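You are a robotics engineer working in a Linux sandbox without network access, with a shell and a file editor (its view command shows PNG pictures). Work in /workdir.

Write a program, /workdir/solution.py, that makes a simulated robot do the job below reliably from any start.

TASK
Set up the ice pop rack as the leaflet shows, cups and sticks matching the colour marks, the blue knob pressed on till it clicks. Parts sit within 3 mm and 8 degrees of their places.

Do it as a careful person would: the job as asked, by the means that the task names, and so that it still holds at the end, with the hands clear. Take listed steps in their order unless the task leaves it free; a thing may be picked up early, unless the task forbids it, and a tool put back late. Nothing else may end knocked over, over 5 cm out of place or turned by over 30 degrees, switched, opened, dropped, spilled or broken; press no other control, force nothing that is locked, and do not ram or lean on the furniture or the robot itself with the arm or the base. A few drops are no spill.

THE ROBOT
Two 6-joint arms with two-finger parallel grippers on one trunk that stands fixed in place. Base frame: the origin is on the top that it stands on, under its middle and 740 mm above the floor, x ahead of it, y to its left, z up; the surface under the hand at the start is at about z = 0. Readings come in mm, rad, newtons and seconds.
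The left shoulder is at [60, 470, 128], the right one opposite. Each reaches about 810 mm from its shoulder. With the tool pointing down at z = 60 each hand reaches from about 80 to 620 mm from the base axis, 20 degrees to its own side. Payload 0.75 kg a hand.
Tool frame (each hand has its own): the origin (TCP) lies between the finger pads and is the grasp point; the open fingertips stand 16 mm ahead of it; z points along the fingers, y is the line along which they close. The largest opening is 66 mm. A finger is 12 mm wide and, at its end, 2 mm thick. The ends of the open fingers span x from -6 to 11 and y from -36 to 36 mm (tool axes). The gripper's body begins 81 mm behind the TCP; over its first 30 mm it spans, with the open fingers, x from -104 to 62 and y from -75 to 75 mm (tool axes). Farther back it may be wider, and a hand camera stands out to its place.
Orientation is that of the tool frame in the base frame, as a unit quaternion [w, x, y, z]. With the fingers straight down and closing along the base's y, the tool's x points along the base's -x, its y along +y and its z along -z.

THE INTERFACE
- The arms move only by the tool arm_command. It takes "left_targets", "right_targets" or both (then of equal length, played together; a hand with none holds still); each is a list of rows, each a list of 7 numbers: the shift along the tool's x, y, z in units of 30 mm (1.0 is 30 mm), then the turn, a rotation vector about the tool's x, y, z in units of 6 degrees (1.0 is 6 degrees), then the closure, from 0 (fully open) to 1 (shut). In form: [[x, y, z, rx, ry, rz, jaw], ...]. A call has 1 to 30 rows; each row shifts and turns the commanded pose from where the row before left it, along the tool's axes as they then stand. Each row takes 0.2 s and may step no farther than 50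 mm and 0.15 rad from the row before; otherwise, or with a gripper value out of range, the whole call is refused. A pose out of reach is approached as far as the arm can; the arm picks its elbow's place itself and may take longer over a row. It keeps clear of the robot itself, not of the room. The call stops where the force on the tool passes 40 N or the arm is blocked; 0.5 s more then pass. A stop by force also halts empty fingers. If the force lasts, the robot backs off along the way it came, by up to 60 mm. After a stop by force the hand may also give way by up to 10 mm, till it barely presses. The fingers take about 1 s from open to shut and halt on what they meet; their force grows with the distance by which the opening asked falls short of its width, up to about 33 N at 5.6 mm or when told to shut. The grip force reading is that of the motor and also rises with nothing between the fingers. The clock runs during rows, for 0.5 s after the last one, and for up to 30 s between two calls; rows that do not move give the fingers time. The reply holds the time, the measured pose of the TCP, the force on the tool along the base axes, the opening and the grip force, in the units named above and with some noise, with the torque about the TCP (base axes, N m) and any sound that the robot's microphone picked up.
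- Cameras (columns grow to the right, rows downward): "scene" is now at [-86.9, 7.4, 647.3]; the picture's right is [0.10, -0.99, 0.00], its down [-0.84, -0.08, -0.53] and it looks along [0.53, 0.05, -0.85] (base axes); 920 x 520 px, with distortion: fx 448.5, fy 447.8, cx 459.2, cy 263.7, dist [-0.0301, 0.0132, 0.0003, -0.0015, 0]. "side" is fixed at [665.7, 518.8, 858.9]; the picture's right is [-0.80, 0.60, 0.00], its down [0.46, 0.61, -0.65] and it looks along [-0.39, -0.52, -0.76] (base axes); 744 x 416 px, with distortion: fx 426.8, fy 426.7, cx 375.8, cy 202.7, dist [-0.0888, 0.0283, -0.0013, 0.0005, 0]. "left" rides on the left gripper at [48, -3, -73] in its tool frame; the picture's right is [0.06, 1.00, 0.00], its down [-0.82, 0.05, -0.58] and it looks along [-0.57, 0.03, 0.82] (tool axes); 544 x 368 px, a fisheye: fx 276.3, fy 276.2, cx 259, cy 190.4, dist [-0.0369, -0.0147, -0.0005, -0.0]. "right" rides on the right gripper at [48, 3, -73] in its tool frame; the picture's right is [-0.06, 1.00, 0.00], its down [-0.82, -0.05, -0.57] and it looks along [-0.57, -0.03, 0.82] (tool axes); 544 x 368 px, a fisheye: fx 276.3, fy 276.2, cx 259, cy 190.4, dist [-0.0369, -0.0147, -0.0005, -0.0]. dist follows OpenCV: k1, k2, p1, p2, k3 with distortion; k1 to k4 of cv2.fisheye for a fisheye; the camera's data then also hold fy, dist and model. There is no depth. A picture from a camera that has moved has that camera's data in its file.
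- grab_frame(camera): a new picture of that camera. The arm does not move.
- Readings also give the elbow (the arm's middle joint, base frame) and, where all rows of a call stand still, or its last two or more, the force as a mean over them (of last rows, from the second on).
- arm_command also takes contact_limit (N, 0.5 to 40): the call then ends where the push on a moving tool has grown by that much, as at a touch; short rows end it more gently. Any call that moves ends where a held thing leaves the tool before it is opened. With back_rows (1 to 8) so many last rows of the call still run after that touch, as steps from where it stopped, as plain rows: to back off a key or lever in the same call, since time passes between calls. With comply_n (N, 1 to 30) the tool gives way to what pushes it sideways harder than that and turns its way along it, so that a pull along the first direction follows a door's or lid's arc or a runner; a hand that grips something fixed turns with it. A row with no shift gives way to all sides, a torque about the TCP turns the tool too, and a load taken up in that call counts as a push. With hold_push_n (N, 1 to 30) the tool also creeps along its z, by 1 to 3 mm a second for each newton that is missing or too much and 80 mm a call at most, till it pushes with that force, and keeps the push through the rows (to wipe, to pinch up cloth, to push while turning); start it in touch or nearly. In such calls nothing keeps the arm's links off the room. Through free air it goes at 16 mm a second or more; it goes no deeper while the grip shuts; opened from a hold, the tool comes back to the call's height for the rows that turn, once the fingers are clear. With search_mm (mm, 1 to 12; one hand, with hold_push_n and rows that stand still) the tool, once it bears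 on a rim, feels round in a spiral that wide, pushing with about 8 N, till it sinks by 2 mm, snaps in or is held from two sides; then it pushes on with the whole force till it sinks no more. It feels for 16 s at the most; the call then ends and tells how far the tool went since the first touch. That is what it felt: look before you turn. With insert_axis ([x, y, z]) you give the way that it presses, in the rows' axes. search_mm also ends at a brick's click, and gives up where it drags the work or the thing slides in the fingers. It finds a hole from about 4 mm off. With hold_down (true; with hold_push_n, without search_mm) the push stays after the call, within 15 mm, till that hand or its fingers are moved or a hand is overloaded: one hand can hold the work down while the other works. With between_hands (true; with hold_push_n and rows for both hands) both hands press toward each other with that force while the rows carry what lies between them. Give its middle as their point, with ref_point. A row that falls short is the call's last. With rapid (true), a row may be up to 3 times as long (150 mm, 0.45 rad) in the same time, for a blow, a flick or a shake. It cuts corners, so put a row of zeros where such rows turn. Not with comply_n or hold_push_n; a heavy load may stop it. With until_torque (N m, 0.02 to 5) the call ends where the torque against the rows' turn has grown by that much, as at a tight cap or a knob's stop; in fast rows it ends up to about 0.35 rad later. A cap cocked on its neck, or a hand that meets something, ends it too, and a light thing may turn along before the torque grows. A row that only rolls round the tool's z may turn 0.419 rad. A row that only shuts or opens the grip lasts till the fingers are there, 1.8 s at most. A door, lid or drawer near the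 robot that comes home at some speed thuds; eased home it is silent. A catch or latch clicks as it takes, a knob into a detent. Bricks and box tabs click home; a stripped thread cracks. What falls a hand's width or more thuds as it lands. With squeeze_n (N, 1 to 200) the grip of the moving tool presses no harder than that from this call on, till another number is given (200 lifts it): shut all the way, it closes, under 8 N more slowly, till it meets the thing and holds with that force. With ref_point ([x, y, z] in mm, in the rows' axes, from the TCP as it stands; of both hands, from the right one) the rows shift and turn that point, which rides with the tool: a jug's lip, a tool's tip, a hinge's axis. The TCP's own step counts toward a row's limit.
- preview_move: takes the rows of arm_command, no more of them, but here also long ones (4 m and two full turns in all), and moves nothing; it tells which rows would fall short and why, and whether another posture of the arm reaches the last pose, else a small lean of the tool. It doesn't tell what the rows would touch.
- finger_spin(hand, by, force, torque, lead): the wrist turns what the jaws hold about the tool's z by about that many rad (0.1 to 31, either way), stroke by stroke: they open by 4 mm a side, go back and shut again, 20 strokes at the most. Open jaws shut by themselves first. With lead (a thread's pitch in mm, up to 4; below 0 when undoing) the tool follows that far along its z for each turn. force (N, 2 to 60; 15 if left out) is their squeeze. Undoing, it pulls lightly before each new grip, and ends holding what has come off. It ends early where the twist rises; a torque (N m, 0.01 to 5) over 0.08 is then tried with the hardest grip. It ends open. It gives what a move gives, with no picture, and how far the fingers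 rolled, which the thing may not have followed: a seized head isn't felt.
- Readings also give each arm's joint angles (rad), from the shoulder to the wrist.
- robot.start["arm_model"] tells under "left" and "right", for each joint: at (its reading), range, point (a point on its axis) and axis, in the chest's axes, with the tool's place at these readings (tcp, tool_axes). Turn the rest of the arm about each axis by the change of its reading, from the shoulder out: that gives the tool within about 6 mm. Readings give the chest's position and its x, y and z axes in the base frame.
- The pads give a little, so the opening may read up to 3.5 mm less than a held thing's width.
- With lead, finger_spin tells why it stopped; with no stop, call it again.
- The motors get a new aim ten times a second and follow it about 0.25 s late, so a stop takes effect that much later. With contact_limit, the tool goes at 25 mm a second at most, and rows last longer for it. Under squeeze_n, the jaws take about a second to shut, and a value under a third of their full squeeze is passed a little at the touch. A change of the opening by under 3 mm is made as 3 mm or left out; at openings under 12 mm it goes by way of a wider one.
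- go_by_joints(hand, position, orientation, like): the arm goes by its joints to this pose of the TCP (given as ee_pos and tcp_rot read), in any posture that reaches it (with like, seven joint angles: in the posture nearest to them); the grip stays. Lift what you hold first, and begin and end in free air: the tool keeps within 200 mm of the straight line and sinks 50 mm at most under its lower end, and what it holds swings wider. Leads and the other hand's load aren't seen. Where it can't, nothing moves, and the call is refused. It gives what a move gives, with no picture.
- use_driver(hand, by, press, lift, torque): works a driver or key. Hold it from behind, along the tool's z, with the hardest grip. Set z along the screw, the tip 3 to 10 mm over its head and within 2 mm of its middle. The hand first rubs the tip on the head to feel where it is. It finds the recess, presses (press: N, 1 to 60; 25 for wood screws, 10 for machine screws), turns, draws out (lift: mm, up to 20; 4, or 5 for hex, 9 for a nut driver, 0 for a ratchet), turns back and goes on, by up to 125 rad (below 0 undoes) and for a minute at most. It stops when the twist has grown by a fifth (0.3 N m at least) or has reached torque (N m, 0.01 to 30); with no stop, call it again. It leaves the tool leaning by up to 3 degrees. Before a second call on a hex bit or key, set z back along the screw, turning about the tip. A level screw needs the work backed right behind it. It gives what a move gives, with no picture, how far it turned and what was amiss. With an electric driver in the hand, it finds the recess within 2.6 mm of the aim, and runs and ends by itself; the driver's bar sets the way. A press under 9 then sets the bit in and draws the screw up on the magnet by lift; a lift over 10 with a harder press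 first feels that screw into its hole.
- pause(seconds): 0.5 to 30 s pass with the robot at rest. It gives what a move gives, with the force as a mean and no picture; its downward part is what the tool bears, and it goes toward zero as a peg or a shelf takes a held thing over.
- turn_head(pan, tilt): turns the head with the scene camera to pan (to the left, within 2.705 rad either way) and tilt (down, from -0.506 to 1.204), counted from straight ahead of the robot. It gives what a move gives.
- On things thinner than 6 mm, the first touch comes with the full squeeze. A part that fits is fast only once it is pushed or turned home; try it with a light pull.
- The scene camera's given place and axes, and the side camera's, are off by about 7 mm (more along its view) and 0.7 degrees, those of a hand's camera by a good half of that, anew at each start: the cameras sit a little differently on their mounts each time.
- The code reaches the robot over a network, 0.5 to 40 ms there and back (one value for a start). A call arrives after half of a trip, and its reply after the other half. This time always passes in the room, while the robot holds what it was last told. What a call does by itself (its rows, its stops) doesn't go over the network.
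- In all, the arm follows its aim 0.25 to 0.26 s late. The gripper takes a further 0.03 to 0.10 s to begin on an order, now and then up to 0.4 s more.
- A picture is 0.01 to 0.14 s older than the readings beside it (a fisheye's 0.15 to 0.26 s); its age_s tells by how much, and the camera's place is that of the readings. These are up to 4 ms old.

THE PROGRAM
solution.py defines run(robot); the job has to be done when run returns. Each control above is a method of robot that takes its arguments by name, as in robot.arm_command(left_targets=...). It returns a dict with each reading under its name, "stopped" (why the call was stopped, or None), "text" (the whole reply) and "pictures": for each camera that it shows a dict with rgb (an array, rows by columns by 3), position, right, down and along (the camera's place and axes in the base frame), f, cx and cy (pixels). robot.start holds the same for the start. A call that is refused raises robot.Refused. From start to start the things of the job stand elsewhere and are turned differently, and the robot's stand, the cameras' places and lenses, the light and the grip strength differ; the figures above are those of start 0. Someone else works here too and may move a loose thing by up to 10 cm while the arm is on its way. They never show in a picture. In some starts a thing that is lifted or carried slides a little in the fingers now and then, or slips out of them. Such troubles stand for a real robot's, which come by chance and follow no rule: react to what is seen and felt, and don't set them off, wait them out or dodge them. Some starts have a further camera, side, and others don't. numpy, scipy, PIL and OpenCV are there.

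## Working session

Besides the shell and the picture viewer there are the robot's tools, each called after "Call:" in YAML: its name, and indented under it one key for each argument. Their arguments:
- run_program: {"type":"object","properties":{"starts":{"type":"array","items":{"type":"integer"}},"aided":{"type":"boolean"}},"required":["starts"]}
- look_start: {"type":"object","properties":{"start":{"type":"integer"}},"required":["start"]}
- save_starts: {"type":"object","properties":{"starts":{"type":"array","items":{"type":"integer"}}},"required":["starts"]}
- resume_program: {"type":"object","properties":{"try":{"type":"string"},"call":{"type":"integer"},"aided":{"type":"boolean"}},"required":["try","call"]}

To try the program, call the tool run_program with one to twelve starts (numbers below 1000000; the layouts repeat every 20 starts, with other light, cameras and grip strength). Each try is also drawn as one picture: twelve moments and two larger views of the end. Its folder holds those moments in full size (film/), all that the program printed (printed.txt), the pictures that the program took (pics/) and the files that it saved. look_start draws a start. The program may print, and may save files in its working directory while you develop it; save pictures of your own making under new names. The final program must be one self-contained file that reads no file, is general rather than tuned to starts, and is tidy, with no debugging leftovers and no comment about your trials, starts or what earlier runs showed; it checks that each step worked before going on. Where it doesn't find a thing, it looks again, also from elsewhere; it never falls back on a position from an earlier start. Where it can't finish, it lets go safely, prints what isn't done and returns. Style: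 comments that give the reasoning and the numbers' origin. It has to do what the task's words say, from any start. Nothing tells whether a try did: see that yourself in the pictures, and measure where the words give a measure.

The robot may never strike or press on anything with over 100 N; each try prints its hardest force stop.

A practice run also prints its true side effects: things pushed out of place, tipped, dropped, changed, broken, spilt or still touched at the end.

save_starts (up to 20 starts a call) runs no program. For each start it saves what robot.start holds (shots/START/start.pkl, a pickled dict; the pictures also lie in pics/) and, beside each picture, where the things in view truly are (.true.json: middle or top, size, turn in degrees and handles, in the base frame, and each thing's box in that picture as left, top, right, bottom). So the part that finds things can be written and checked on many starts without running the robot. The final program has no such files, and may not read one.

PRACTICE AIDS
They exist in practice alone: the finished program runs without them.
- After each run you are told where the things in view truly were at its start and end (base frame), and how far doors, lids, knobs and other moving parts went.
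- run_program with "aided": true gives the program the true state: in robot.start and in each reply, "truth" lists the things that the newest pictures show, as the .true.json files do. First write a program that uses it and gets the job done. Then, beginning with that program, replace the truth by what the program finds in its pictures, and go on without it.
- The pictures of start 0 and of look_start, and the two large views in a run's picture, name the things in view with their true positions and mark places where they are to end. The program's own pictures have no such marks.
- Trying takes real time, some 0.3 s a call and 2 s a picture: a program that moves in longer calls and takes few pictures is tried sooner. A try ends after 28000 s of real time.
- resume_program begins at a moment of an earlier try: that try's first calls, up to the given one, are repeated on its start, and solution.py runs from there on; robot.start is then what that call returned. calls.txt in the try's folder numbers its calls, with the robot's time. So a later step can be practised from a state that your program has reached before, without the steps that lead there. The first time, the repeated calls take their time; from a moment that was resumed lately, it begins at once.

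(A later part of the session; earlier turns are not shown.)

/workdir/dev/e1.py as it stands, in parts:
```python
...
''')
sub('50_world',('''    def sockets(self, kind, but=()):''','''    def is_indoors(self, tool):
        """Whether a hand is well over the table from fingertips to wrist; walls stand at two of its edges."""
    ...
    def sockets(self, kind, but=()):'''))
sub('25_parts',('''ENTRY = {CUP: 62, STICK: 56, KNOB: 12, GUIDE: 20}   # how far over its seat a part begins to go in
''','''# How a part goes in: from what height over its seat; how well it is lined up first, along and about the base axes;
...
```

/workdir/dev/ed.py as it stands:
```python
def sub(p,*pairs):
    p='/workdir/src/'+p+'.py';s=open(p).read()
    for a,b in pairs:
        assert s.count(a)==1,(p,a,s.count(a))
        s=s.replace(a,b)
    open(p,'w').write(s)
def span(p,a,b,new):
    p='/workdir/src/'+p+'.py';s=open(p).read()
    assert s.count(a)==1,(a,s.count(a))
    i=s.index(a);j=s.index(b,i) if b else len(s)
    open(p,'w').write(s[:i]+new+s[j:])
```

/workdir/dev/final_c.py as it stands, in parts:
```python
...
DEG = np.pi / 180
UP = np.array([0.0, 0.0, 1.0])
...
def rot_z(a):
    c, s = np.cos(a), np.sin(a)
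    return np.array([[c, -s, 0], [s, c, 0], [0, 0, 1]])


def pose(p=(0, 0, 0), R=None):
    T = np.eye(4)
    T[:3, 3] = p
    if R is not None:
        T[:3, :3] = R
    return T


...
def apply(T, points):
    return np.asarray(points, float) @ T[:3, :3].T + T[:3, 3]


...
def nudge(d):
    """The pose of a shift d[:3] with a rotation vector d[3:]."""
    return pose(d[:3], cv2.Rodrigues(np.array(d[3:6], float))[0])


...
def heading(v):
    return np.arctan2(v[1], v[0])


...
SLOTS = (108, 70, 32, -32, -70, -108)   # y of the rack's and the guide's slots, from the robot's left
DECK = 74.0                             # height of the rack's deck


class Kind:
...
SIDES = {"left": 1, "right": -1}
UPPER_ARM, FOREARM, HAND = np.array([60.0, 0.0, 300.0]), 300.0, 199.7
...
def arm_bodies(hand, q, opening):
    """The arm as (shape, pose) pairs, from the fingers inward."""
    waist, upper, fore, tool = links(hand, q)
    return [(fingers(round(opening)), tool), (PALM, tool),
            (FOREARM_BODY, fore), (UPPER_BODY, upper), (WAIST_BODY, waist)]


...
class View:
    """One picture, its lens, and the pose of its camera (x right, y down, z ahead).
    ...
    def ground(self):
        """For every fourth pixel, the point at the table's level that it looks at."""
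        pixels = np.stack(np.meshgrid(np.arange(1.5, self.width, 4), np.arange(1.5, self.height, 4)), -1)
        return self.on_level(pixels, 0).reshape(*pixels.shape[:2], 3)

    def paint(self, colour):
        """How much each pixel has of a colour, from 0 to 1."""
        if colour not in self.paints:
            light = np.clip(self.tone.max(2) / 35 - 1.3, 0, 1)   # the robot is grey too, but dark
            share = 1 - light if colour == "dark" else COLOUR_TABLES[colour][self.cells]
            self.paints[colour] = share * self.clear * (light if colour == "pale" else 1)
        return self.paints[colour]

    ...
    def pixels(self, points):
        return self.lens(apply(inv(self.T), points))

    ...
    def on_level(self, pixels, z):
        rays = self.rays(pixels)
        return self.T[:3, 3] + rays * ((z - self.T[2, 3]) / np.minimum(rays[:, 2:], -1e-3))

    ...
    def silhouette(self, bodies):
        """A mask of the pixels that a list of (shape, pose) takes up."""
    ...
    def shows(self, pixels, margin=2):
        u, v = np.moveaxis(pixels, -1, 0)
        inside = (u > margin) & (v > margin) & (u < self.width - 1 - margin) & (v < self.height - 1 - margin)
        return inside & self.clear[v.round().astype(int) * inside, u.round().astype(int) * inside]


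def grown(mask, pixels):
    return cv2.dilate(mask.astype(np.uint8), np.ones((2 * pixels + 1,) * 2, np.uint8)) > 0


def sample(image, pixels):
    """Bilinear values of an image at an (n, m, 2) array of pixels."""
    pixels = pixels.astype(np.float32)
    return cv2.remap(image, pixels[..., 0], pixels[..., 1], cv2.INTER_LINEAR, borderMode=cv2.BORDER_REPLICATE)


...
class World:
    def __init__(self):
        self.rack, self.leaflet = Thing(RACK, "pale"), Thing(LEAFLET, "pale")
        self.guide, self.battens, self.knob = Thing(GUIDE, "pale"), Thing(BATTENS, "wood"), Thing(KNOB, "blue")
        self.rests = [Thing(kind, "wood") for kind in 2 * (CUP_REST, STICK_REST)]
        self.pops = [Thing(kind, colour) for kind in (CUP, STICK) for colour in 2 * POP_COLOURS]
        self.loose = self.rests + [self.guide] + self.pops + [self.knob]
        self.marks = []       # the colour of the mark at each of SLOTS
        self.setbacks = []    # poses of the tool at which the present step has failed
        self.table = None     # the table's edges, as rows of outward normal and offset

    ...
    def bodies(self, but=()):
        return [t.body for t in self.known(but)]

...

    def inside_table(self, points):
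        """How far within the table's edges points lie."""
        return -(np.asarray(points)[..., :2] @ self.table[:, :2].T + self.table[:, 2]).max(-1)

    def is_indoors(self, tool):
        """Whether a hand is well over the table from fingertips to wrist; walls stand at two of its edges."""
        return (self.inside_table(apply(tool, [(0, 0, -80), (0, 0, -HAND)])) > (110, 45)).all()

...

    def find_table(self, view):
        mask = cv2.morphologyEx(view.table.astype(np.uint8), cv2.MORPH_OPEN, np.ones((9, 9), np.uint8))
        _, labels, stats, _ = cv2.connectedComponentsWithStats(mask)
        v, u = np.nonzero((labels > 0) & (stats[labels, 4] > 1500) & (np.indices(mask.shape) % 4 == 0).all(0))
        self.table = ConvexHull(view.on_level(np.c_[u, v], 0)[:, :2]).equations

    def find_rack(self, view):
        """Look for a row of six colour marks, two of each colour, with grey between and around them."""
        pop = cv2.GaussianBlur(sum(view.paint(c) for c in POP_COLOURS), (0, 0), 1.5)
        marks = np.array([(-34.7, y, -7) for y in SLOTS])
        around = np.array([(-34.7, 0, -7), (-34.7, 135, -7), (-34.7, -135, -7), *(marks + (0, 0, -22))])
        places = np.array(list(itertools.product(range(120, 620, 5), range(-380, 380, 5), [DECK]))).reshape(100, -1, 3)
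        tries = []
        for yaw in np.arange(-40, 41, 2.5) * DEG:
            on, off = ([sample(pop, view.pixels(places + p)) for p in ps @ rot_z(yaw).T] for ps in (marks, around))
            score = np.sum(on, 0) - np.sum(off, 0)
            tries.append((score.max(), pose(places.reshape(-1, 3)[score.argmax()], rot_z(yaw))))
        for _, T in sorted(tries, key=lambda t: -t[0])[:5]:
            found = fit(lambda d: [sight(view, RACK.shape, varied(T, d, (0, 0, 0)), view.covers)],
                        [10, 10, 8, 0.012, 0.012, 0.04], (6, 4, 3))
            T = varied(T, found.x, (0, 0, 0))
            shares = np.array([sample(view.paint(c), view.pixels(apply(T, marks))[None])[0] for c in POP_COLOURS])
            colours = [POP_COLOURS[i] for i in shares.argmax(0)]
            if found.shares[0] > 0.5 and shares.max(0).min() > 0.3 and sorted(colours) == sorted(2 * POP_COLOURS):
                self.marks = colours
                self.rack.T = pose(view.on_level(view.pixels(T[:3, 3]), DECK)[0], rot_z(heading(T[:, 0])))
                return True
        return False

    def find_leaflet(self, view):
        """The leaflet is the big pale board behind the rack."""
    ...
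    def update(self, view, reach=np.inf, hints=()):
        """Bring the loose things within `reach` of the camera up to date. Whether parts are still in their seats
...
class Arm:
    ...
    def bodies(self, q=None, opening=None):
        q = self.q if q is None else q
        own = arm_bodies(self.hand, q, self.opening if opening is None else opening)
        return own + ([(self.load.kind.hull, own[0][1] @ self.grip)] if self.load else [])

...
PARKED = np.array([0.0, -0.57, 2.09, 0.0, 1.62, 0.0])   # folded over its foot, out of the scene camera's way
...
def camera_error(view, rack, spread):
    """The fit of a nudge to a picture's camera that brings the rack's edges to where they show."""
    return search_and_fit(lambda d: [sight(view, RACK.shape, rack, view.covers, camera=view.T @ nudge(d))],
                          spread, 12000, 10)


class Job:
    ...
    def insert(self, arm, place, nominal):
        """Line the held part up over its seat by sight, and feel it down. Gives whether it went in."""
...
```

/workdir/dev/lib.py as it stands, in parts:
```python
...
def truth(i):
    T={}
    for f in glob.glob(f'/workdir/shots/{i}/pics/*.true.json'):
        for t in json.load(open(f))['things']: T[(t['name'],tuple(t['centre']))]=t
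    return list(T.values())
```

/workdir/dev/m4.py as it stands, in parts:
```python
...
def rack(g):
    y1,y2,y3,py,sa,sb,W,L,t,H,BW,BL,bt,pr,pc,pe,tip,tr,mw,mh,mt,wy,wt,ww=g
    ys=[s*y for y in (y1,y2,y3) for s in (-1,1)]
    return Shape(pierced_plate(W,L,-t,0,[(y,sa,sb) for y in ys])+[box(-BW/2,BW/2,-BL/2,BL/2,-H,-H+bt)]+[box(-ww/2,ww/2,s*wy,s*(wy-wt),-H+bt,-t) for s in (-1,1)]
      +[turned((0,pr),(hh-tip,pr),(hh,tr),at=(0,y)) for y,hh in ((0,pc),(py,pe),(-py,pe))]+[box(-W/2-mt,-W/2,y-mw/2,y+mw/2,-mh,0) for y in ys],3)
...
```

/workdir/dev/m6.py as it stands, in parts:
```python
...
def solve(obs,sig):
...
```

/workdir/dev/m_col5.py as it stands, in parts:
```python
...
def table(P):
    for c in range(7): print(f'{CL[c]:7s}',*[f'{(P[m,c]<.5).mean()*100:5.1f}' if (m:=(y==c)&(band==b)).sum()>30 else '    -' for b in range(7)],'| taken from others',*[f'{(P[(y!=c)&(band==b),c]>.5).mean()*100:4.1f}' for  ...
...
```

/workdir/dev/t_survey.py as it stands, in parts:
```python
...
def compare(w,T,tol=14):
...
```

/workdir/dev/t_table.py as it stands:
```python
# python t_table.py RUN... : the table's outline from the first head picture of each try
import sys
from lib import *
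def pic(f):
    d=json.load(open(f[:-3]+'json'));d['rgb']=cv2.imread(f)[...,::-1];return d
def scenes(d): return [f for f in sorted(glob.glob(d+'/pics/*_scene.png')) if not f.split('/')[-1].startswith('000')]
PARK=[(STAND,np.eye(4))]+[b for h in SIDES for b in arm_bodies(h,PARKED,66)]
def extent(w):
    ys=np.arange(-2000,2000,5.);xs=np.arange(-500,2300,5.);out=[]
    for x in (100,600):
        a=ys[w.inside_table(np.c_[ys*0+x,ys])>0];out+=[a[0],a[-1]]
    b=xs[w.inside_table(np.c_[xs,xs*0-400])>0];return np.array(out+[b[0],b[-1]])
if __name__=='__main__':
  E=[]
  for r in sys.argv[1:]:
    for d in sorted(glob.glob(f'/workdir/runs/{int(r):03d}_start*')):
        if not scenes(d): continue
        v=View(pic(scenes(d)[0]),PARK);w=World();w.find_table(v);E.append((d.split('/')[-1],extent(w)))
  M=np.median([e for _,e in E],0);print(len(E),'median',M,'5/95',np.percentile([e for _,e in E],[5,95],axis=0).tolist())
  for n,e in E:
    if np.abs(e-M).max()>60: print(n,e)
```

View /tmp/a.png

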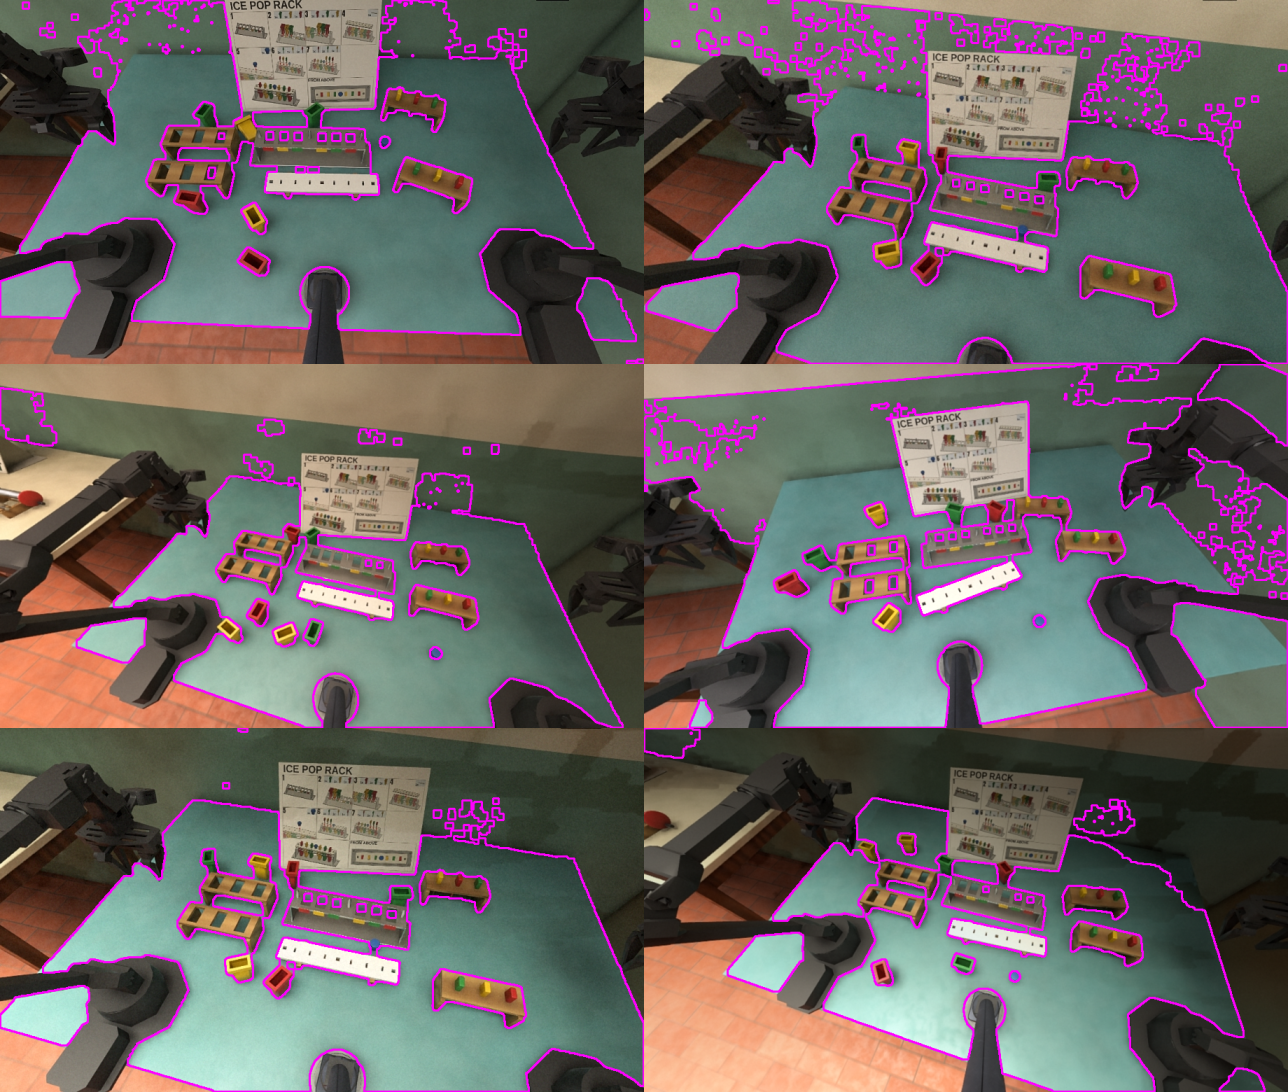

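```bash
cd /workdir; cp -r src dev/src_final_c; cat > dev/_e.py <<'E'
from ed import *
span('50_world','    def find_table(self, view):','    def find_rack(self, view):',
'''    def find_table(self, view):
        """Lay the table's outline where the picture is bluer just inside it than just outside.
        Its colour alone won't do, since in some lights the green walls have much the same."""
        blue = cv2.GaussianBlur(np.log((view.tone[..., 2] + 6) / (view.tone[..., 0] + 6)), (0, 0), 1.5)
        normals = np.array([(1, 0, 0), (0, 1, 0), (0, -1, 0), (-1, 0, 0)])
        rim = np.array([(n + s * np.cross(UP, n)) * TABLE for n in normals for s in np.linspace(-0.9, 0.9, 16)])
        places = np.array(list(itertools.product(range(200, 601, 10), range(-300, 301, 10), [0])))[:, None]
        tries = []
        for yaw in np.arange(-15, 16, 1.5) * DEG:
            inner, outer = (view.pixels(places + (rim + by * normals.repeat(16, 0)) @ rot_z(yaw).T) for by in (-9, 9))
            # A wall makes a step of about 0.2; the floor's, which is five times that, is to count no more.
            steps = np.clip(sample(blue, inner) - sample(blue, outer), -0.2, 0.2) * view.shows(outer)
            tries.append((steps.sum(1).max(), places[steps.sum(1).argmax(), 0], normals @ rot_z(yaw).T))
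        _, middle, outward = max(tries, key=lambda t: t[0])
        self.table = np.c_[outward[:, :2], -outward @ middle - np.abs(normals) @ TABLE]

''')
sub('50_world',
("""self.table = None     # the table's edges, as rows of outward normal and offset""",
 """self.table = None     # the table's far, left, right and near edges, as rows of outward normal and offset"""),
('''    def inside_table(self, points):
        """How far within the table's edges points lie."""
        return -(np.asarray(points)[..., :2] @ self.table[:, :2].T + self.table[:, 2]).max(-1)
''','''    def inside_table(self, points, edges=4):
        """How far within the table's edges points lie."""
        return -(np.asarray(points)[..., :2] @ self.table[:edges, :2].T + self.table[:edges, 2]).max(-1)
'''),
('''walls stand at two of its edges."""
        return (self.inside_table(apply(tool, [(0, 0, -80), (0, 0, -HAND)])) > (110, 45)).all()''',
'''a wall may stand at any edge but
        the near one, over which the robot's own elbows swing."""
        return (self.inside_table(apply(tool, [(0, 0, -80), (0, 0, -HAND)]), 3) > (110, 45)).all()'''))
sub('25_parts',
('''DECK = 74.0                             # height of the rack's deck
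''','''DECK = 74.0                             # height of the rack's deck
TABLE = np.array([450, 700, 0])         # half the size of the table's top, as the head sees it
'''))
E
dev/py _e.py; cat > dev/_t.py <<'E'
from t_table import *
import time
X={l:330 if l in(0,4,7,14,17) else 380 for l in range(20)}
Y={l:-150 if l==13 else -100 if l==7 else 0 if l in(4,17,19) else 50 if l in(3,14,15,16,18) else -50 for l in range(20)}
E=[];t0=time.time()
for d in sorted(glob.glob('/workdir/runs/0[2-4]*_start*')):
    if int(d.split('/')[-1][:3]) not in (22,23,24,28,29,38,40,44,45) or not scenes(d): continue
    v=View(pic(scenes(d)[0]),PARK);w=World();w.find_table(v);l=int(d.split('start')[1])%20
    mid=np.linalg.solve(w.table[:2,:2],-w.table[:2,2]-(450,700));e=np.r_[mid-(X[l],Y[l]),heading(w.table[0])/DEG];E.append(e)
    if np.abs(e/(35,35,2.5)).max()>1: print(d,e)
E=np.array(E);print(len(E),E.mean(0),E.std(0),np.abs(E).max(0),(time.time()-t0)/len(E))
E
dev/py _t.py; python - <<'E'
import sys;sys.path.insert(0,'/workdir/dev')
from lib import *
for h in SIDES: print([np.round(apply(T,s.corners)[:,0].min()) for s,T in arm_bodies(h,PARKED,66)])
E
```

```text
/workdir/runs/028_start134 [-30.  40.   0.]
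/workdir/runs/029_start155 [  0. -40.   0.]
108 [1.57 2.69 0.01] [10.99 13.38  0.59] [30.  40.   1.5] 0.42455549593325015
[np.float64(213.0), np.float64(182.0), np.float64(-78.0), np.float64(-144.0), np.float64(15.0)]
[np.float64(213.0), np.float64(182.0), np.float64(-78.0), np.float64(-144.0), np.float64(15.0)]
```

```bash
cd /workdir; cat > dev/_t.py <<'E'
from t_table import *
ims=[]
for d in '045_start223 028_start134 029_start155 044_start207 029_start156 038_start174'.split():
    v=View(pic(scenes('/workdir/runs/'+d)[0]),PARK);w=World();w.find_table(v)
    mask=cv2.resize((w.inside_table(v.ground)>0).astype(np.uint8),(v.width,v.height))
    im=v.rgb.copy();cs,_=cv2.findContours(mask,cv2.RETR_LIST,cv2.CHAIN_APPROX_NONE);cv2.drawContours(im,cs,-1,(255,0,255),1)
    ims.append(cv2.resize(im,None,fx=.7,fy=.7,interpolation=cv2.INTER_AREA)[...,::-1])
cv2.imwrite('/tmp/a.png',np.vstack([np.hstack(ims[i:i+2]) for i in range(0,6,2)]))
E
dev/py _t.py
```

```text
(no output)
```

View /tmp/a.png

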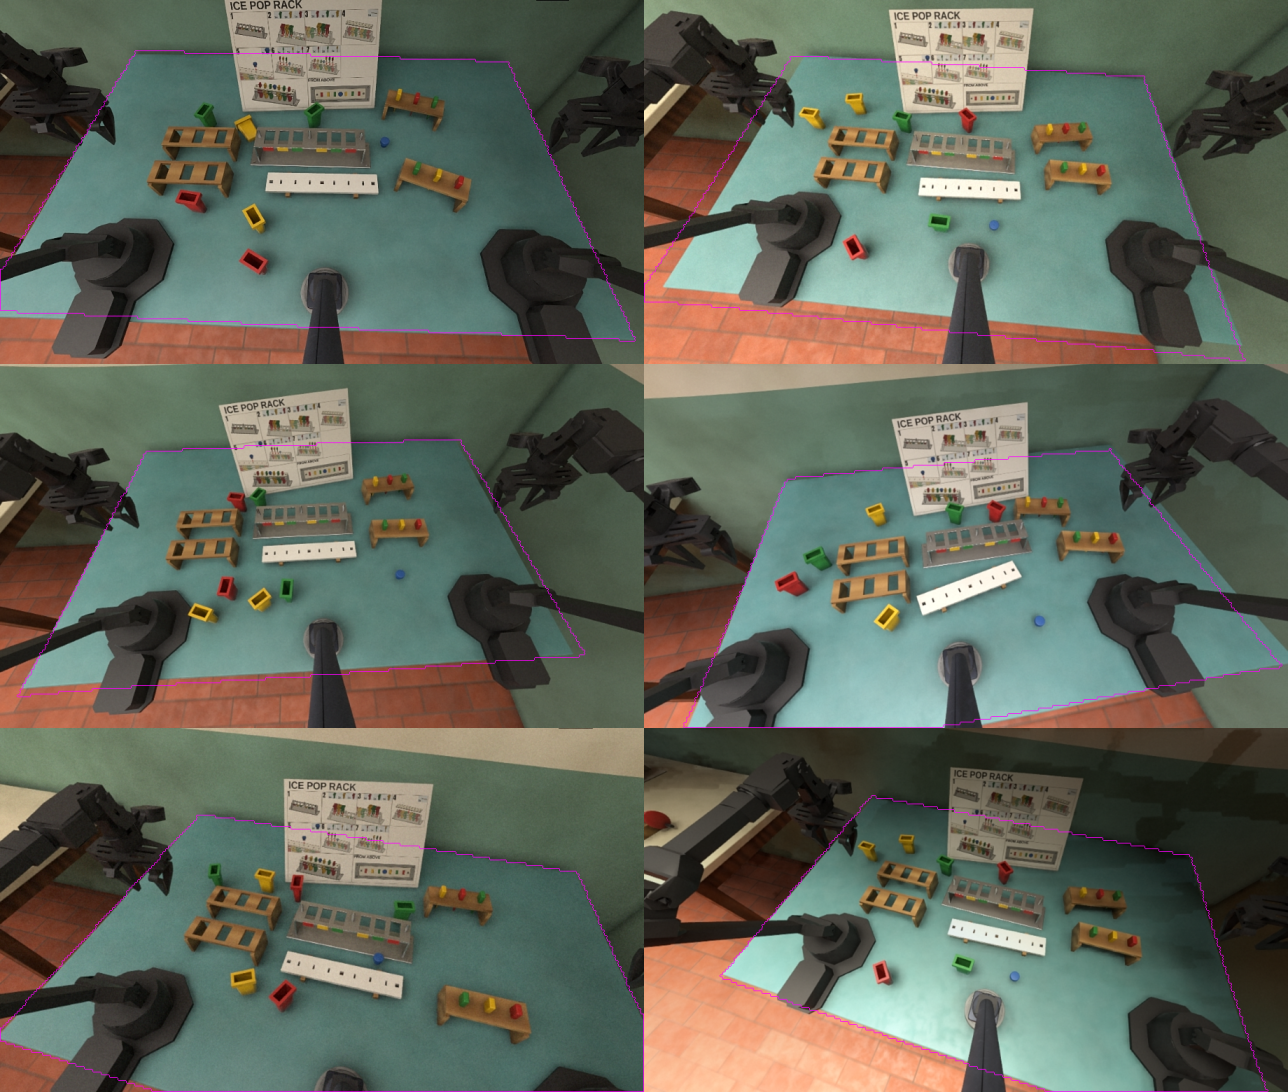

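```bash
cd /workdir; cat > dev/_e.py <<'E'
from ed import *
span('50_world','    def find_table(self, view):','    def find_rack(self, view):',
'''    def find_table(self, view):
        """Lay the table's outline where the picture is bluer just inside it than just outside.
        Its colour alone won't do, since in some lights the green walls have much the same."""
        blue = cv2.GaussianBlur(np.log((view.tone[..., 2] + 6) / (view.tone[..., 0] + 6)), (0, 0), 1.5)

        def steps(points, outward):
            # A wall makes a step of about 0.2; the red floor's far greater one is to count no more.
            inner, outer = (view.pixels(points + by * outward) for by in (-9, 9))
            return (np.clip(sample(blue, inner) - sample(blue, outer), -0.2, 0.2) * view.shows(outer)).sum(1)

        normals = np.array([(1, 0, 0), (0, 1, 0), (0, -1, 0), (-1, 0, 0)])
        edges = np.array([[(n + s * np.cross(UP, n)) * TABLE for s in np.linspace(-0.9, 0.9, 16)] for n in normals])
        places = np.array(list(itertools.product(range(200, 601, 10), range(-300, 301, 10), [0])))[:, None]
        tries = []
        for yaw in np.arange(-15, 16, 1.5) * DEG:
            score = sum(steps(places + edge @ rot_z(yaw).T, rot_z(yaw) @ n) for edge, n in zip(edges, normals))
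            tries.append((score.max(), pose(places[score.argmax(), 0], rot_z(yaw))))
        T, shifts, rows = max(tries, key=lambda t: t[0])[1], np.arange(-60, 61, 5), []
        # The camera's error stretches the outline by some cm, so each edge that shows then settles by itself.
        for edge, n in zip(apply(T, edges), normals @ T[:3, :3].T):
            shift = shifts[np.argmax(steps(edge + shifts[:, None, None] * n, n) - np.abs(shifts) / 100)]
            rows.append((*n[:2], -n @ edge[0] - shift))
        self.table = np.array(rows)

''')
E
dev/py _e.py; cat > dev/t_table2.py <<'E'
# how much floor counts as over the table, and how far the edges are from the true ones
from t_table import *
import time
X={l:330 if l in(0,4,7,14,17) else 380 for l in range(20)}
Y={l:-150 if l==13 else -100 if l==7 else 0 if l in(4,17,19) else 50 if l in(3,14,15,16,18) else -50 for l in range(20)}
E=[];t0=time.time()
for d in sorted(glob.glob('/workdir/runs/0[2-4]*_start*')):
    if int(d.split('/')[-1][:3]) not in (22,23,24,28,29,38,40,44,45) or not scenes(d): continue
    v=View(pic(scenes(d)[0]),PARK);w=World();w.find_table(v);l=int(d.split('start')[1])%20
    e=-(w.table[:,:2]@(X[l],Y[l])+w.table[:,2])-(450,700,700,450);E.append(e)
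    ins=w.inside_table(v.ground);band=cv2.resize(((ins>25)&(ins<70)).astype(np.uint8),(v.width,v.height))>0
    red=((v.paint('red')+v.paint('wood')>.5)&band&~v.robot).sum()
    if np.abs(e).max()>40 or red>15: print(d,e,red)
E=np.array(E);print(len(E),E.mean(0),E.std(0),np.abs(E).max(0),(time.time()-t0)/len(E))
E
dev/py t_table2.py; cat > dev/_t2.py <<'E'
from t_table import *
import importlib
f=scenes('/workdir/runs/045_start223')[0]
for new in (0,1):
    v=View(pic(f),PARK);w=World();w.find_table(v)
    if not new:
        mask = cv2.morphologyEx(v.table.astype(np.uint8), cv2.MORPH_OPEN, np.ones((9, 9), np.uint8))
        _, labels, stats, _ = cv2.connectedComponentsWithStats(mask)
        a, u = np.nonzero((labels > 0) & (stats[labels, 4] > 1500) & (np.indices(mask.shape) % 4 == 0).all(0))
        w.table = ConvexHull(v.on_level(np.c_[u, a], 0)[:, :2]).equations
    w.find_rack(v);w.find_leaflet(v);w.update(v)
    print('new' if new else 'old',[(str(t),None if t.T is None else t.middle.round()) for t in w.pops if t.colour=='red'])
E
dev/py _t2.py
```

```text
/workdir/runs/022_start60 [-10. -10.   5.  10.] 171
/workdir/runs/022_start63 [-10. -10. -10.   0.] 43
/workdir/runs/022_start66 [-14.47 -15.25 -24.75   9.47] 157
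/workdir/runs/022_start68 [ 20.  20. -20. -15.] 78
/workdir/runs/022_start69 [-30. -10. -15.   0.] 67
/workdir/runs/022_start70 [ 10.   0.   0. -10.] 48
/workdir/runs/022_start72 [  5. -10.  10. -10.] 87
/workdir/runs/022_start73 [  0.  10. -10.   0.] 154
/workdir/runs/022_start75 [ 25.  20. -10. -20.] 42
/workdir/runs/022_start76 [  0. -10.  -5.   0.] 105
/workdir/runs/022_start77 [ 0.  0. -5.  0.] 130
/workdir/runs/022_start78 [-15. -10. -10.   5.] 112
/workdir/runs/023_start80 [-10.   0. -15. -10.] 198
/workdir/runs/023_start81 [  0.   5. -15. -10.] 104
/workdir/runs/023_start82 [35.26 15.   30.   -0.26] 95
/workdir/runs/023_start83 [ 34.73 -10.52  40.52 -19.73] 99
/workdir/runs/023_start84 [ -5. -15.   0. -10.] 143
/workdir/runs/023_start85 [ 15.  10.  -5. -10.] 67
/workdir/runs/023_start87 [0. 0. 0. 0.] 127
/workdir/runs/023_start91 [5. 5. 5. 0.] 106
/workdir/runs/023_start94 [-25.52   4.47 -24.47  15.52] 188
/workdir/runs/023_start96 [  0.  20. -30.  -5.] 117
/workdir/runs/023_start98 [ 20.  30. -25. -20.] 77
/workdir/runs/023_start99 [ 35.  10.  20. -10.] 280
/workdir/runs/024_start101 [-10.52   9.73 -24.73   5.52] 116
/workdir/runs/024_start102 [10. 10. -5.  0.] 175
/workdir/runs/024_start103 [ 10.  20. -10. -10.] 78
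/workdir/runs/024_start106 [ 10.   0.  -5. -10.] 120
/workdir/runs/024_start107 [ 10.   0.   5. -10.] 56
/workdir/runs/024_start108 [-10.   5. -20.   0.] 42
/workdir/runs/024_start109 [-20.   5. -15.  10.] 49
/workdir/runs/024_start112 [  5. -20.   0. -15.] 56
/workdir/runs/024_start113 [ 15.52   5.27  19.73 -10.52] 212
/workdir/runs/024_start115 [-5.  0.  5. 10.] 47
/workdir/runs/024_start117 [  0.  15. -30.   0.] 63
/workdir/runs/028_start120 [  0. -10.   5.   5.] 90
/workdir/runs/028_start123 [-10.   5. -10.   5.] 161
/workdir/runs/028_start124 [ 0.  5. 15.  5.] 91
/workdir/runs/028_start125 [ -0.26 -10.    10.    -4.74] 116
/workdir/runs/028_start126 [-15.  -5. -10.  10.] 136
/workdir/runs/028_start129 [15.  5.  5. -5.] 64
/workdir/runs/028_start131 [0. 0. 0. 0.] 20
/workdir/runs/028_start132 [20.  0. 20. -5.] 154
/workdir/runs/028_start133 [ 20.   5.   0. -10.] 157
/workdir/runs/028_start134 [-30.  -5. -40.   5.] 60
/workdir/runs/028_start136 [-10.   0. -10.  10.] 121
/workdir/runs/028_start138 [ 0.  0.  0. -5.] 197
/workdir/runs/029_start140 [  0.  15. -20.   0.] 171
/workdir/runs/029_start141 [ 10. -15.   5. -20.] 67
/workdir/runs/029_start142 [ -0.26 -10.    30.     5.26] 67
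/workdir/runs/029_start143 [ 20. -10.   0. -20.] 60
/workdir/runs/029_start144 [-15.   0.   0.  -5.] 150
/workdir/runs/029_start147 [ 20.   0.   5. -10.] 122
/workdir/runs/029_start148 [ -5. -10.  10.   0.] 103
/workdir/runs/029_start155 [  0. -45.  15.  -5.] 13
/workdir/runs/029_start156 [-15.  10. -15.  15.] 80
/workdir/runs/029_start157 [  0. -20.   5.  -5.] 82
/workdir/runs/029_start159 [-20.52  14.47 -19.47  20.52] 25
/workdir/runs/038_start160 [15. 10.  0. -5.] 238
/workdir/runs/038_start161 [  5. -10.   5. -10.] 121
/workdir/runs/038_start163 [ 5. 10. -5.  0.] 122
/workdir/runs/038_start165 [ 30.  30.   0. -30.] 165
/workdir/runs/038_start166 [-10.  -5. -10.  -5.] 141
/workdir/runs/038_start169 [ 10. -10.  10.   0.] 67
/workdir/runs/038_start171 [-15.   0. -10.   0.] 66
/workdir/runs/038_start173 [-25. -15.   0.  20.] 69
/workdir/runs/038_start174 [-25. -20.   5.  10.] 80
/workdir/runs/038_start176 [ 10. -10.   0. -10.] 86
/workdir/runs/038_start178 [  0.   0.  -5. -10.] 128
/workdir/runs/038_start179 [ 20.25  14.47 -14.47 -15.25] 165
/workdir/runs/040_start162 [  0.  15. -20.  -5.] 48
/workdir/runs/040_start164 [  5.  10. -10.  -5.] 100
/workdir/runs/040_start167 [ 20.  30.  10. -15.] 183
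/workdir/runs/040_start168 [  0. -20.  20.  -5.] 54
/workdir/runs/040_start172 [ 10.   0.   0. -10.] 105
/workdir/runs/040_start175 [ -5.  10. -15.   0.] 37
/workdir/runs/040_start177 [  0.  25. -30.   0.] 87
/workdir/runs/040_start183 [-10.  15. -20.  -5.] 167
/workdir/runs/040_start184 [ 20.  -5.   0. -20.] 226
/workdir/runs/040_start196 [ 5.26 10.    0.   -0.26] 44
/workdir/runs/040_start198 [ 20.  10. -10. -15.] 52
/workdir/runs/044_start200 [  0.  10. -25. -10.] 142
/workdir/runs/044_start201 [-19.73 -10.52  -4.48  14.73] 162
/workdir/runs/044_start202 [10.  0.  0. -5.] 91
/workdir/runs/044_start203 [  5. -25.   5. -10.] 88
/workdir/runs/044_start204 [  0. -10.   5.   0.] 171
/workdir/runs/044_start205 [ 35. -15.  25. -20.] 156
/workdir/runs/044_start206 [-10.   0.  -5.  10.] 127
/workdir/runs/044_start207 [ -9.74 -10.    45.    -0.26] 24
/workdir/runs/044_start208 [ 15.   5. -15. -20.] 125
/workdir/runs/044_start209 [30.  0. 20. -5.] 44
/workdir/runs/044_start211 [-15.   5. -10.   0.] 55
/workdir/runs/045_start212 [-10.   0. -10.  10.] 66
/workdir/runs/045_start213 [-10.52 -19.99 -10.01   0.52] 19
/workdir/runs/045_start214 [-25.   5. -10.  20.] 73
/workdir/runs/045_start215 [ 5. 10.  0.  0.] 76
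/workdir/runs/045_start216 [ -0.52  24.99 -19.99   0.52] 70
/workdir/runs/045_start217 [ 30.   5.   5. -25.] 46
/workdir/runs/045_start218 [ 15. -15.  25. -10.] 146
/workdir/runs/045_start219 [ -5.  10. -15.   0.] 23
/workdir/runs/045_start223 [-5.  0.  0.  0.] 77
/workdir/runs/045_start234 [ -5.  20. -20. -15.] 91
/workdir/runs/045_start236 [  0.   5. -10.   0.] 43
/workdir/runs/045_start238 [-20.  -5. -15.  10.] 103
108 [ 1.75  0.94 -3.03 -3.23] [14.9  12.85 14.86  9.93] [35.26 45.   45.   30.  ] 0.47941676554856477
old [('the red cup', array([279., 761.,  13.])), ('the red cup', array([186., 328.,  37.])), ('the red stick', array([ 251., -314.,   48.])), ('the red stick', array([ 532., -248.,   48.]))]
new [('the red cup', array([186., 328.,  37.])), ('the red cup', array([ 45., 151.,  37.])), ('the red stick', array([ 251., -314.,   48.])), ('the red stick', array([ 532., -248.,   48.]))]
```

```bash
cd /workdir; ls shots | sort -n | tr '\n' ' '; cat > dev/t_first.py <<'E'
# python t_first.py RUN... : the first survey of each try, offline, against the layout's true places
from t_table import *
from t_survey import compare
X={l:330 if l in(0,4,7,14,17) else 380 for l in range(20)}
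Y={l:-150 if l==13 else -100 if l==7 else 0 if l in(4,17,19) else 50 if l in(3,14,15,16,18) else -50 for l in range(20)}
for r in sys.argv[1:]:
  for d in sorted(glob.glob(f'/workdir/runs/{int(r):03d}_start*')):
    if not scenes(d): continue
    l=int(d.split('start')[1])%20;v=View(pic(scenes(d)[0]),PARK);w=World();w.find_table(v)
    if not (w.find_rack(v) and w.find_leaflet(v)): print(d,'NO FIXTURES');continue
    w.rack.T=pose((X[l],Y[l],DECK))
    err=nudge(camera_error(v,w.rack.T,[5,5,9,.008,.008,.008]).x);v=View(v.picture,PARK);v.T=v.T@err
    w.find_table(v);w.find_leaflet(v);w.update(v)
    ins=w.inside_table(v.ground);band=cv2.resize(((ins>25)&(ins<70)&(v.ground[...,0]<600)).astype(np.uint8),(v.width,v.height))>0
    red=((v.paint('red')+v.paint('wood')>.5)&band&~v.robot&~grown(v.silhouette(w.bodies()),2)).sum()
    out=[o for o in compare(w,truth(l),20) if not o.startswith('MISS lock')]
    if out or red>10: print(d.split('/')[-1],'layout',l,'floor px',red,*out,sep='; ',flush=True)
E
(dev/py t_first.py 22 23 24 28 > /tmp/f1.txt 2>&1 &); dev/py t_first.py 29 38 40 44 45 > /tmp/f2.txt 2>&1; sleep 5; cat /tmp/f1.txt /tmp/f2.txt | cut -c1-250
```

```text
0 1 2 3 4 5 6 7 8 9 10 11 12 13 14 15 16 17 18 19 023_start85; layout; 5; floor px; 0; off lock knob [10. -3. -1.] yaw 61 tilt 72/0
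023_start91; layout; 11; floor px; 0; off red ice pop cup [ 7.  3. -8.] yaw 10 tilt 24/17
024_start109; layout; 9; floor px; 0; off lock knob [1. 1. 0.] yaw 87 tilt 90/0
028_start125; layout; 5; floor px; 0; off lock knob [10. -2. -1.] yaw 72 tilt 72/0
028_start129; layout; 9; floor px; 0; off lock knob [ 0.  0. -1.] yaw 75 tilt 72/0
029_start140; layout; 0; floor px; 0; off lock knob [-0.  1. -0.] yaw -55 tilt 90/0
044_start205; layout; 5; floor px; 0; off lock knob [ 9. -4. -1.] yaw 48 tilt 72/0
045_start213; layout; 13; floor px; 0; off yellow ice pop cup [ 8. -3. -0.] yaw -6 tilt 17/0
```

```bash
cd /workdir; pgrep -fa t_first; wc -l /tmp/f1.txt /tmp/f2.txt; grep -c "EXTRA\|MISS\|NO FIX\|Error" /tmp/f1.txt /tmp/f2.txt; diff -r -q src dev/src_final_c; cmp solution.py dev/final_c.py && echo "solution = final_c"; sed -n '/def inside_table/,/def bad_luck/p;/def find_table/,/def find_rack/p' src/50_world.py; grep -n "\.table" src/30_view.py
```

```text
  5 /tmp/f1.txt
  3 /tmp/f2.txt
  8 total
/tmp/f1.txt:0
/tmp/f2.txt:0
Files src/25_parts.py and dev/src_final_c/25_parts.py differ
Files src/50_world.py and dev/src_final_c/50_world.py differ
solution = final_c
    def inside_table(self, points, edges=4):
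        """How far within the table's edges points lie."""
        return -(np.asarray(points)[..., :2] @ self.table[:edges, :2].T + self.table[:edges, 2]).max(-1)

    def is_indoors(self, tool):
        """Whether a hand is well over the table from fingertips to wrist; a wall may stand at any edge but
        the near one, over which the robot's own elbows swing."""
        return (self.inside_table(apply(tool, [(0, 0, -80), (0, 0, -HAND)]), 3) > (110, 45)).all()

    def bad_luck(self, tool):
    def find_table(self, view):
        """Lay the table's outline where the picture is bluer just inside it than just outside.
        Its colour alone won't do, since in some lights the green walls have much the same."""
        blue = cv2.GaussianBlur(np.log((view.tone[..., 2] + 6) / (view.tone[..., 0] + 6)), (0, 0), 1.5)

        def steps(points, outward):
            # A wall makes a step of about 0.2; the red floor's far greater one is to count no more.
            inner, outer = (view.pixels(points + by * outward) for by in (-9, 9))
            return (np.clip(sample(blue, inner) - sample(blue, outer), -0.2, 0.2) * view.shows(outer)).sum(1)

        normals = np.array([(1, 0, 0), (0, 1, 0), (0, -1, 0), (-1, 0, 0)])
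        edges = np.array([[(n + s * np.cross(UP, n)) * TABLE for s in np.linspace(-0.9, 0.9, 16)] for n in normals])
        places = np.array(list(itertools.product(range(200, 601, 10), range(-300, 301, 10), [0])))[:, None]
        tries = []
        for yaw in np.arange(-15, 16, 1.5) * DEG:
            score = sum(steps(places + edge @ rot_z(yaw).T, rot_z(yaw) @ n) for edge, n in zip(edges, normals))
            tries.append((score.max(), pose(places[score.argmax(), 0], rot_z(yaw))))
        T, shifts, rows = max(tries, key=lambda t: t[0])[1], np.arange(-60, 61, 5), []
        # The camera's error stretches the outline by some cm, so each edge that shows then settles by itself.
        for edge, n in zip(apply(T, edges), normals @ T[:3, :3].T):
            shift = shifts[np.argmax(steps(edge + shifts[:, None, None] * n, n) - np.abs(shifts) / 100)]
            rows.append((*n[:2], -n @ edge[0] - shift))
        self.table = np.array(rows)

    def find_rack(self, view):
57:            self.table = (red < 0.75) & (red > 0.45) & (blue > 0.82) & (blue < 1.18) & (g > 40)
58:            if (white := self.table & (g < 240)).mean() > 0.03:
```

```bash
cd /workdir; cat > dev/_e.py <<'E'
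from ed import *
sub('30_view',
('''            self.table = (red < 0.75) & (red > 0.45) & (blue > 0.82) & (blue < 1.18) & (g > 40)
            if (white := self.table & (g < 240)).mean() > 0.03:
''','''            white = (red < 0.75) & (red > 0.45) & (blue > 0.82) & (blue < 1.18) & (g > 40) & (g < 240)
            if white.mean() > 0.03:
'''))
E
dev/py _e.py; cat > dev/_t.py <<'E'
from t_table import *
S=[]
for d in sorted(glob.glob('/workdir/runs/04[045]_start*')):
    v=View(pic(scenes(d)[0]),PARK);w=World();w.find_table(v);row=[]
    blue=cv2.GaussianBlur(np.log((v.tone[...,2]+6)/(v.tone[...,0]+6)),(0,0),1.5)
    mid=np.linalg.solve(w.table[:2,:2],-w.table[:2,2]-(450,700))
    for k,(a,b,c) in enumerate(w.table):
        n=np.array([a,b,0]);p=np.r_[mid,0]+np.linspace(-400,400,17)[:,None]*np.cross(UP,n)*(1.5 if k in(0,3) else 1);p-=n*(p@n+c)[:,None]
        i,o=(v.pixels(p+by*n)[None] for by in(-12,12));s=(sample(blue,i)-sample(blue,o))[v.shows(o)]
        row.append(np.percentile(s,70) if len(s) else np.nan)
    S.append(row)
print(np.nanpercentile(S,[5,50,95],axis=0))
E
dev/py _t.py; cat > dev/t_stages.py <<'E'
# python t_stages.py RUN... : hand pictures between the head's pictures; flags stages with no lift or many looks
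import sys,glob
for r in sys.argv[1:]:
  for d in sorted(glob.glob(f'/workdir/runs/{int(r):03d}_start*')):
    P=[p.split('/')[-1][:-4].split('_') for p in sorted(glob.glob(d+'/pics/*.png'),key=lambda p:int(p.split('/')[-1].split('_')[0]))]
    P=[p for p in P if int(p[0])];st=[]
    for n,c in P:
        if c=='scene': st.append([])
        else: st[-1].append(int(n))
    stops=[l.split()[0] for l in open(d+'/calls.txt') if 'go_by' in l and int(l.split()[0])>3]
    odd=[f'{s[0]}x{len(s)}' for s in st[1:-2] if s and (len(s)<4 or len(s)>9)]
    if odd or stops or len(st[-2])!=6: print(d.split('/')[-1],len(st),'stages; odd',odd,'last',len(st[-2]),'stops',stops)
E
dev/py t_stages.py 38 40 44 45
```

```text
[[0.14 0.65 0.29 0.49]
 [0.19 0.92 0.33 0.94]
 [0.22 1.02 0.44 1.04]]
038_start160 17 stages; odd ['209x3'] last 6 stops []
038_start161 17 stages; odd ['206x3'] last 6 stops []
038_start163 19 stages; odd ['66x3'] last 6 stops []
038_start165 17 stages; odd ['185x3'] last 6 stops []
038_start166 19 stages; odd ['208x3', '404x11'] last 6 stops []
038_start169 17 stages; odd ['131x3'] last 6 stops []
038_start171 18 stages; odd ['96x2', '219x3'] last 6 stops []
038_start173 19 stages; odd ['65x3', '159x3', '380x12'] last 6 stops []
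038_start176 21 stages; odd ['505x3', '611x11', '668x3'] last 6 stops []
038_start178 18 stages; odd [] last 6 stops ['281', '297']
038_start179 19 stages; odd ['170x3', '192x2'] last 6 stops []
040_start162 18 stages; odd ['181x3'] last 6 stops []
040_start164 18 stages; odd ['103x1', '523x11'] last 6 stops ['279']
040_start168 16 stages; odd ['307x11', '503x10'] last 6 stops []
040_start170 11 stages; odd ['168x3', '228x3'] last 0 stops []
040_start175 21 stages; odd ['262x1', '266x3'] last 6 stops []
040_start183 21 stages; odd ['66x3'] last 6 stops []
040_start196 22 stages; odd ['139x2', '156x3', '346x11', '648x10'] last 6 stops ['127']
044_start200 19 stages; odd ['103x2', '119x1', '226x3'] last 6 stops ['93']
044_start201 18 stages; odd ['213x3', '421x11'] last 6 stops []
044_start202 17 stages; odd ['161x3'] last 6 stops []
044_start203 19 stages; odd ['62x3'] last 6 stops []
044_start205 18 stages; odd ['172x3', '289x1'] last 6 stops []
044_start206 17 stages; odd ['204x3'] last 6 stops []
044_start209 17 stages; odd ['136x3'] last 6 stops []
044_start210 19 stages; odd ['167x3', '226x3', '310x2'] last 6 stops []
044_start211 17 stages; odd ['220x3'] last 6 stops []
045_start213 17 stages; odd ['147x3'] last 6 stops []
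045_start214 19 stages; odd ['270x1', '477x10'] last 6 stops []
045_start216 18 stages; odd ['549x10'] last 6 stops []
045_start218 18 stages; odd ['441x11'] last 6 stops []
045_start219 19 stages; odd ['174x3', '268x2'] last 6 stops ['245']
045_start223 22 stages; odd ['69x3', '236x1', '241x1', '246x1'] last 6 stops []
045_start236 18 stages; odd ['467x10'] last 6 stops []
045_start238 19 stages; odd ['285x2'] last 6 stops ['287']
```

```bash
cd /workdir; cat > dev/_t.py <<'E'
import glob,cv2,numpy as np
rows=[]
for d,n in [('038_start171',96),('038_start179',192),('040_start164',103),('040_start175',262),('044_start205',289),('044_start210',310),('045_start214',270),('045_start238',285)]:
    P=sorted(glob.glob(f'/workdir/runs/{d}/pics/*.png'));k=[int(p.split('/')[-1].split('_')[0]) for p in P];i=k.index(n)
    j=next(j for j in range(i,len(P)) if 'scene' in P[j])
    a,b=cv2.imread(P[i-1]),cv2.imread(P[j]);mix=(a//2+b//2)[60:460,160:760]
    h=cv2.imread(P[j-1])[::-1,::-1];r=np.hstack([cv2.resize(x,(330,220),interpolation=cv2.INTER_AREA) for x in (mix,h)])
    cv2.putText(r,f'{d[4:]} {n}',(4,14),0,.5,(255,255,255),2);rows.append(r)
cv2.imwrite('/tmp/a.png',np.vstack([np.hstack(rows[i:i+2]) for i in range(0,8,2)]))
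E
dev/py _t.py
```

```text
(no output)
```

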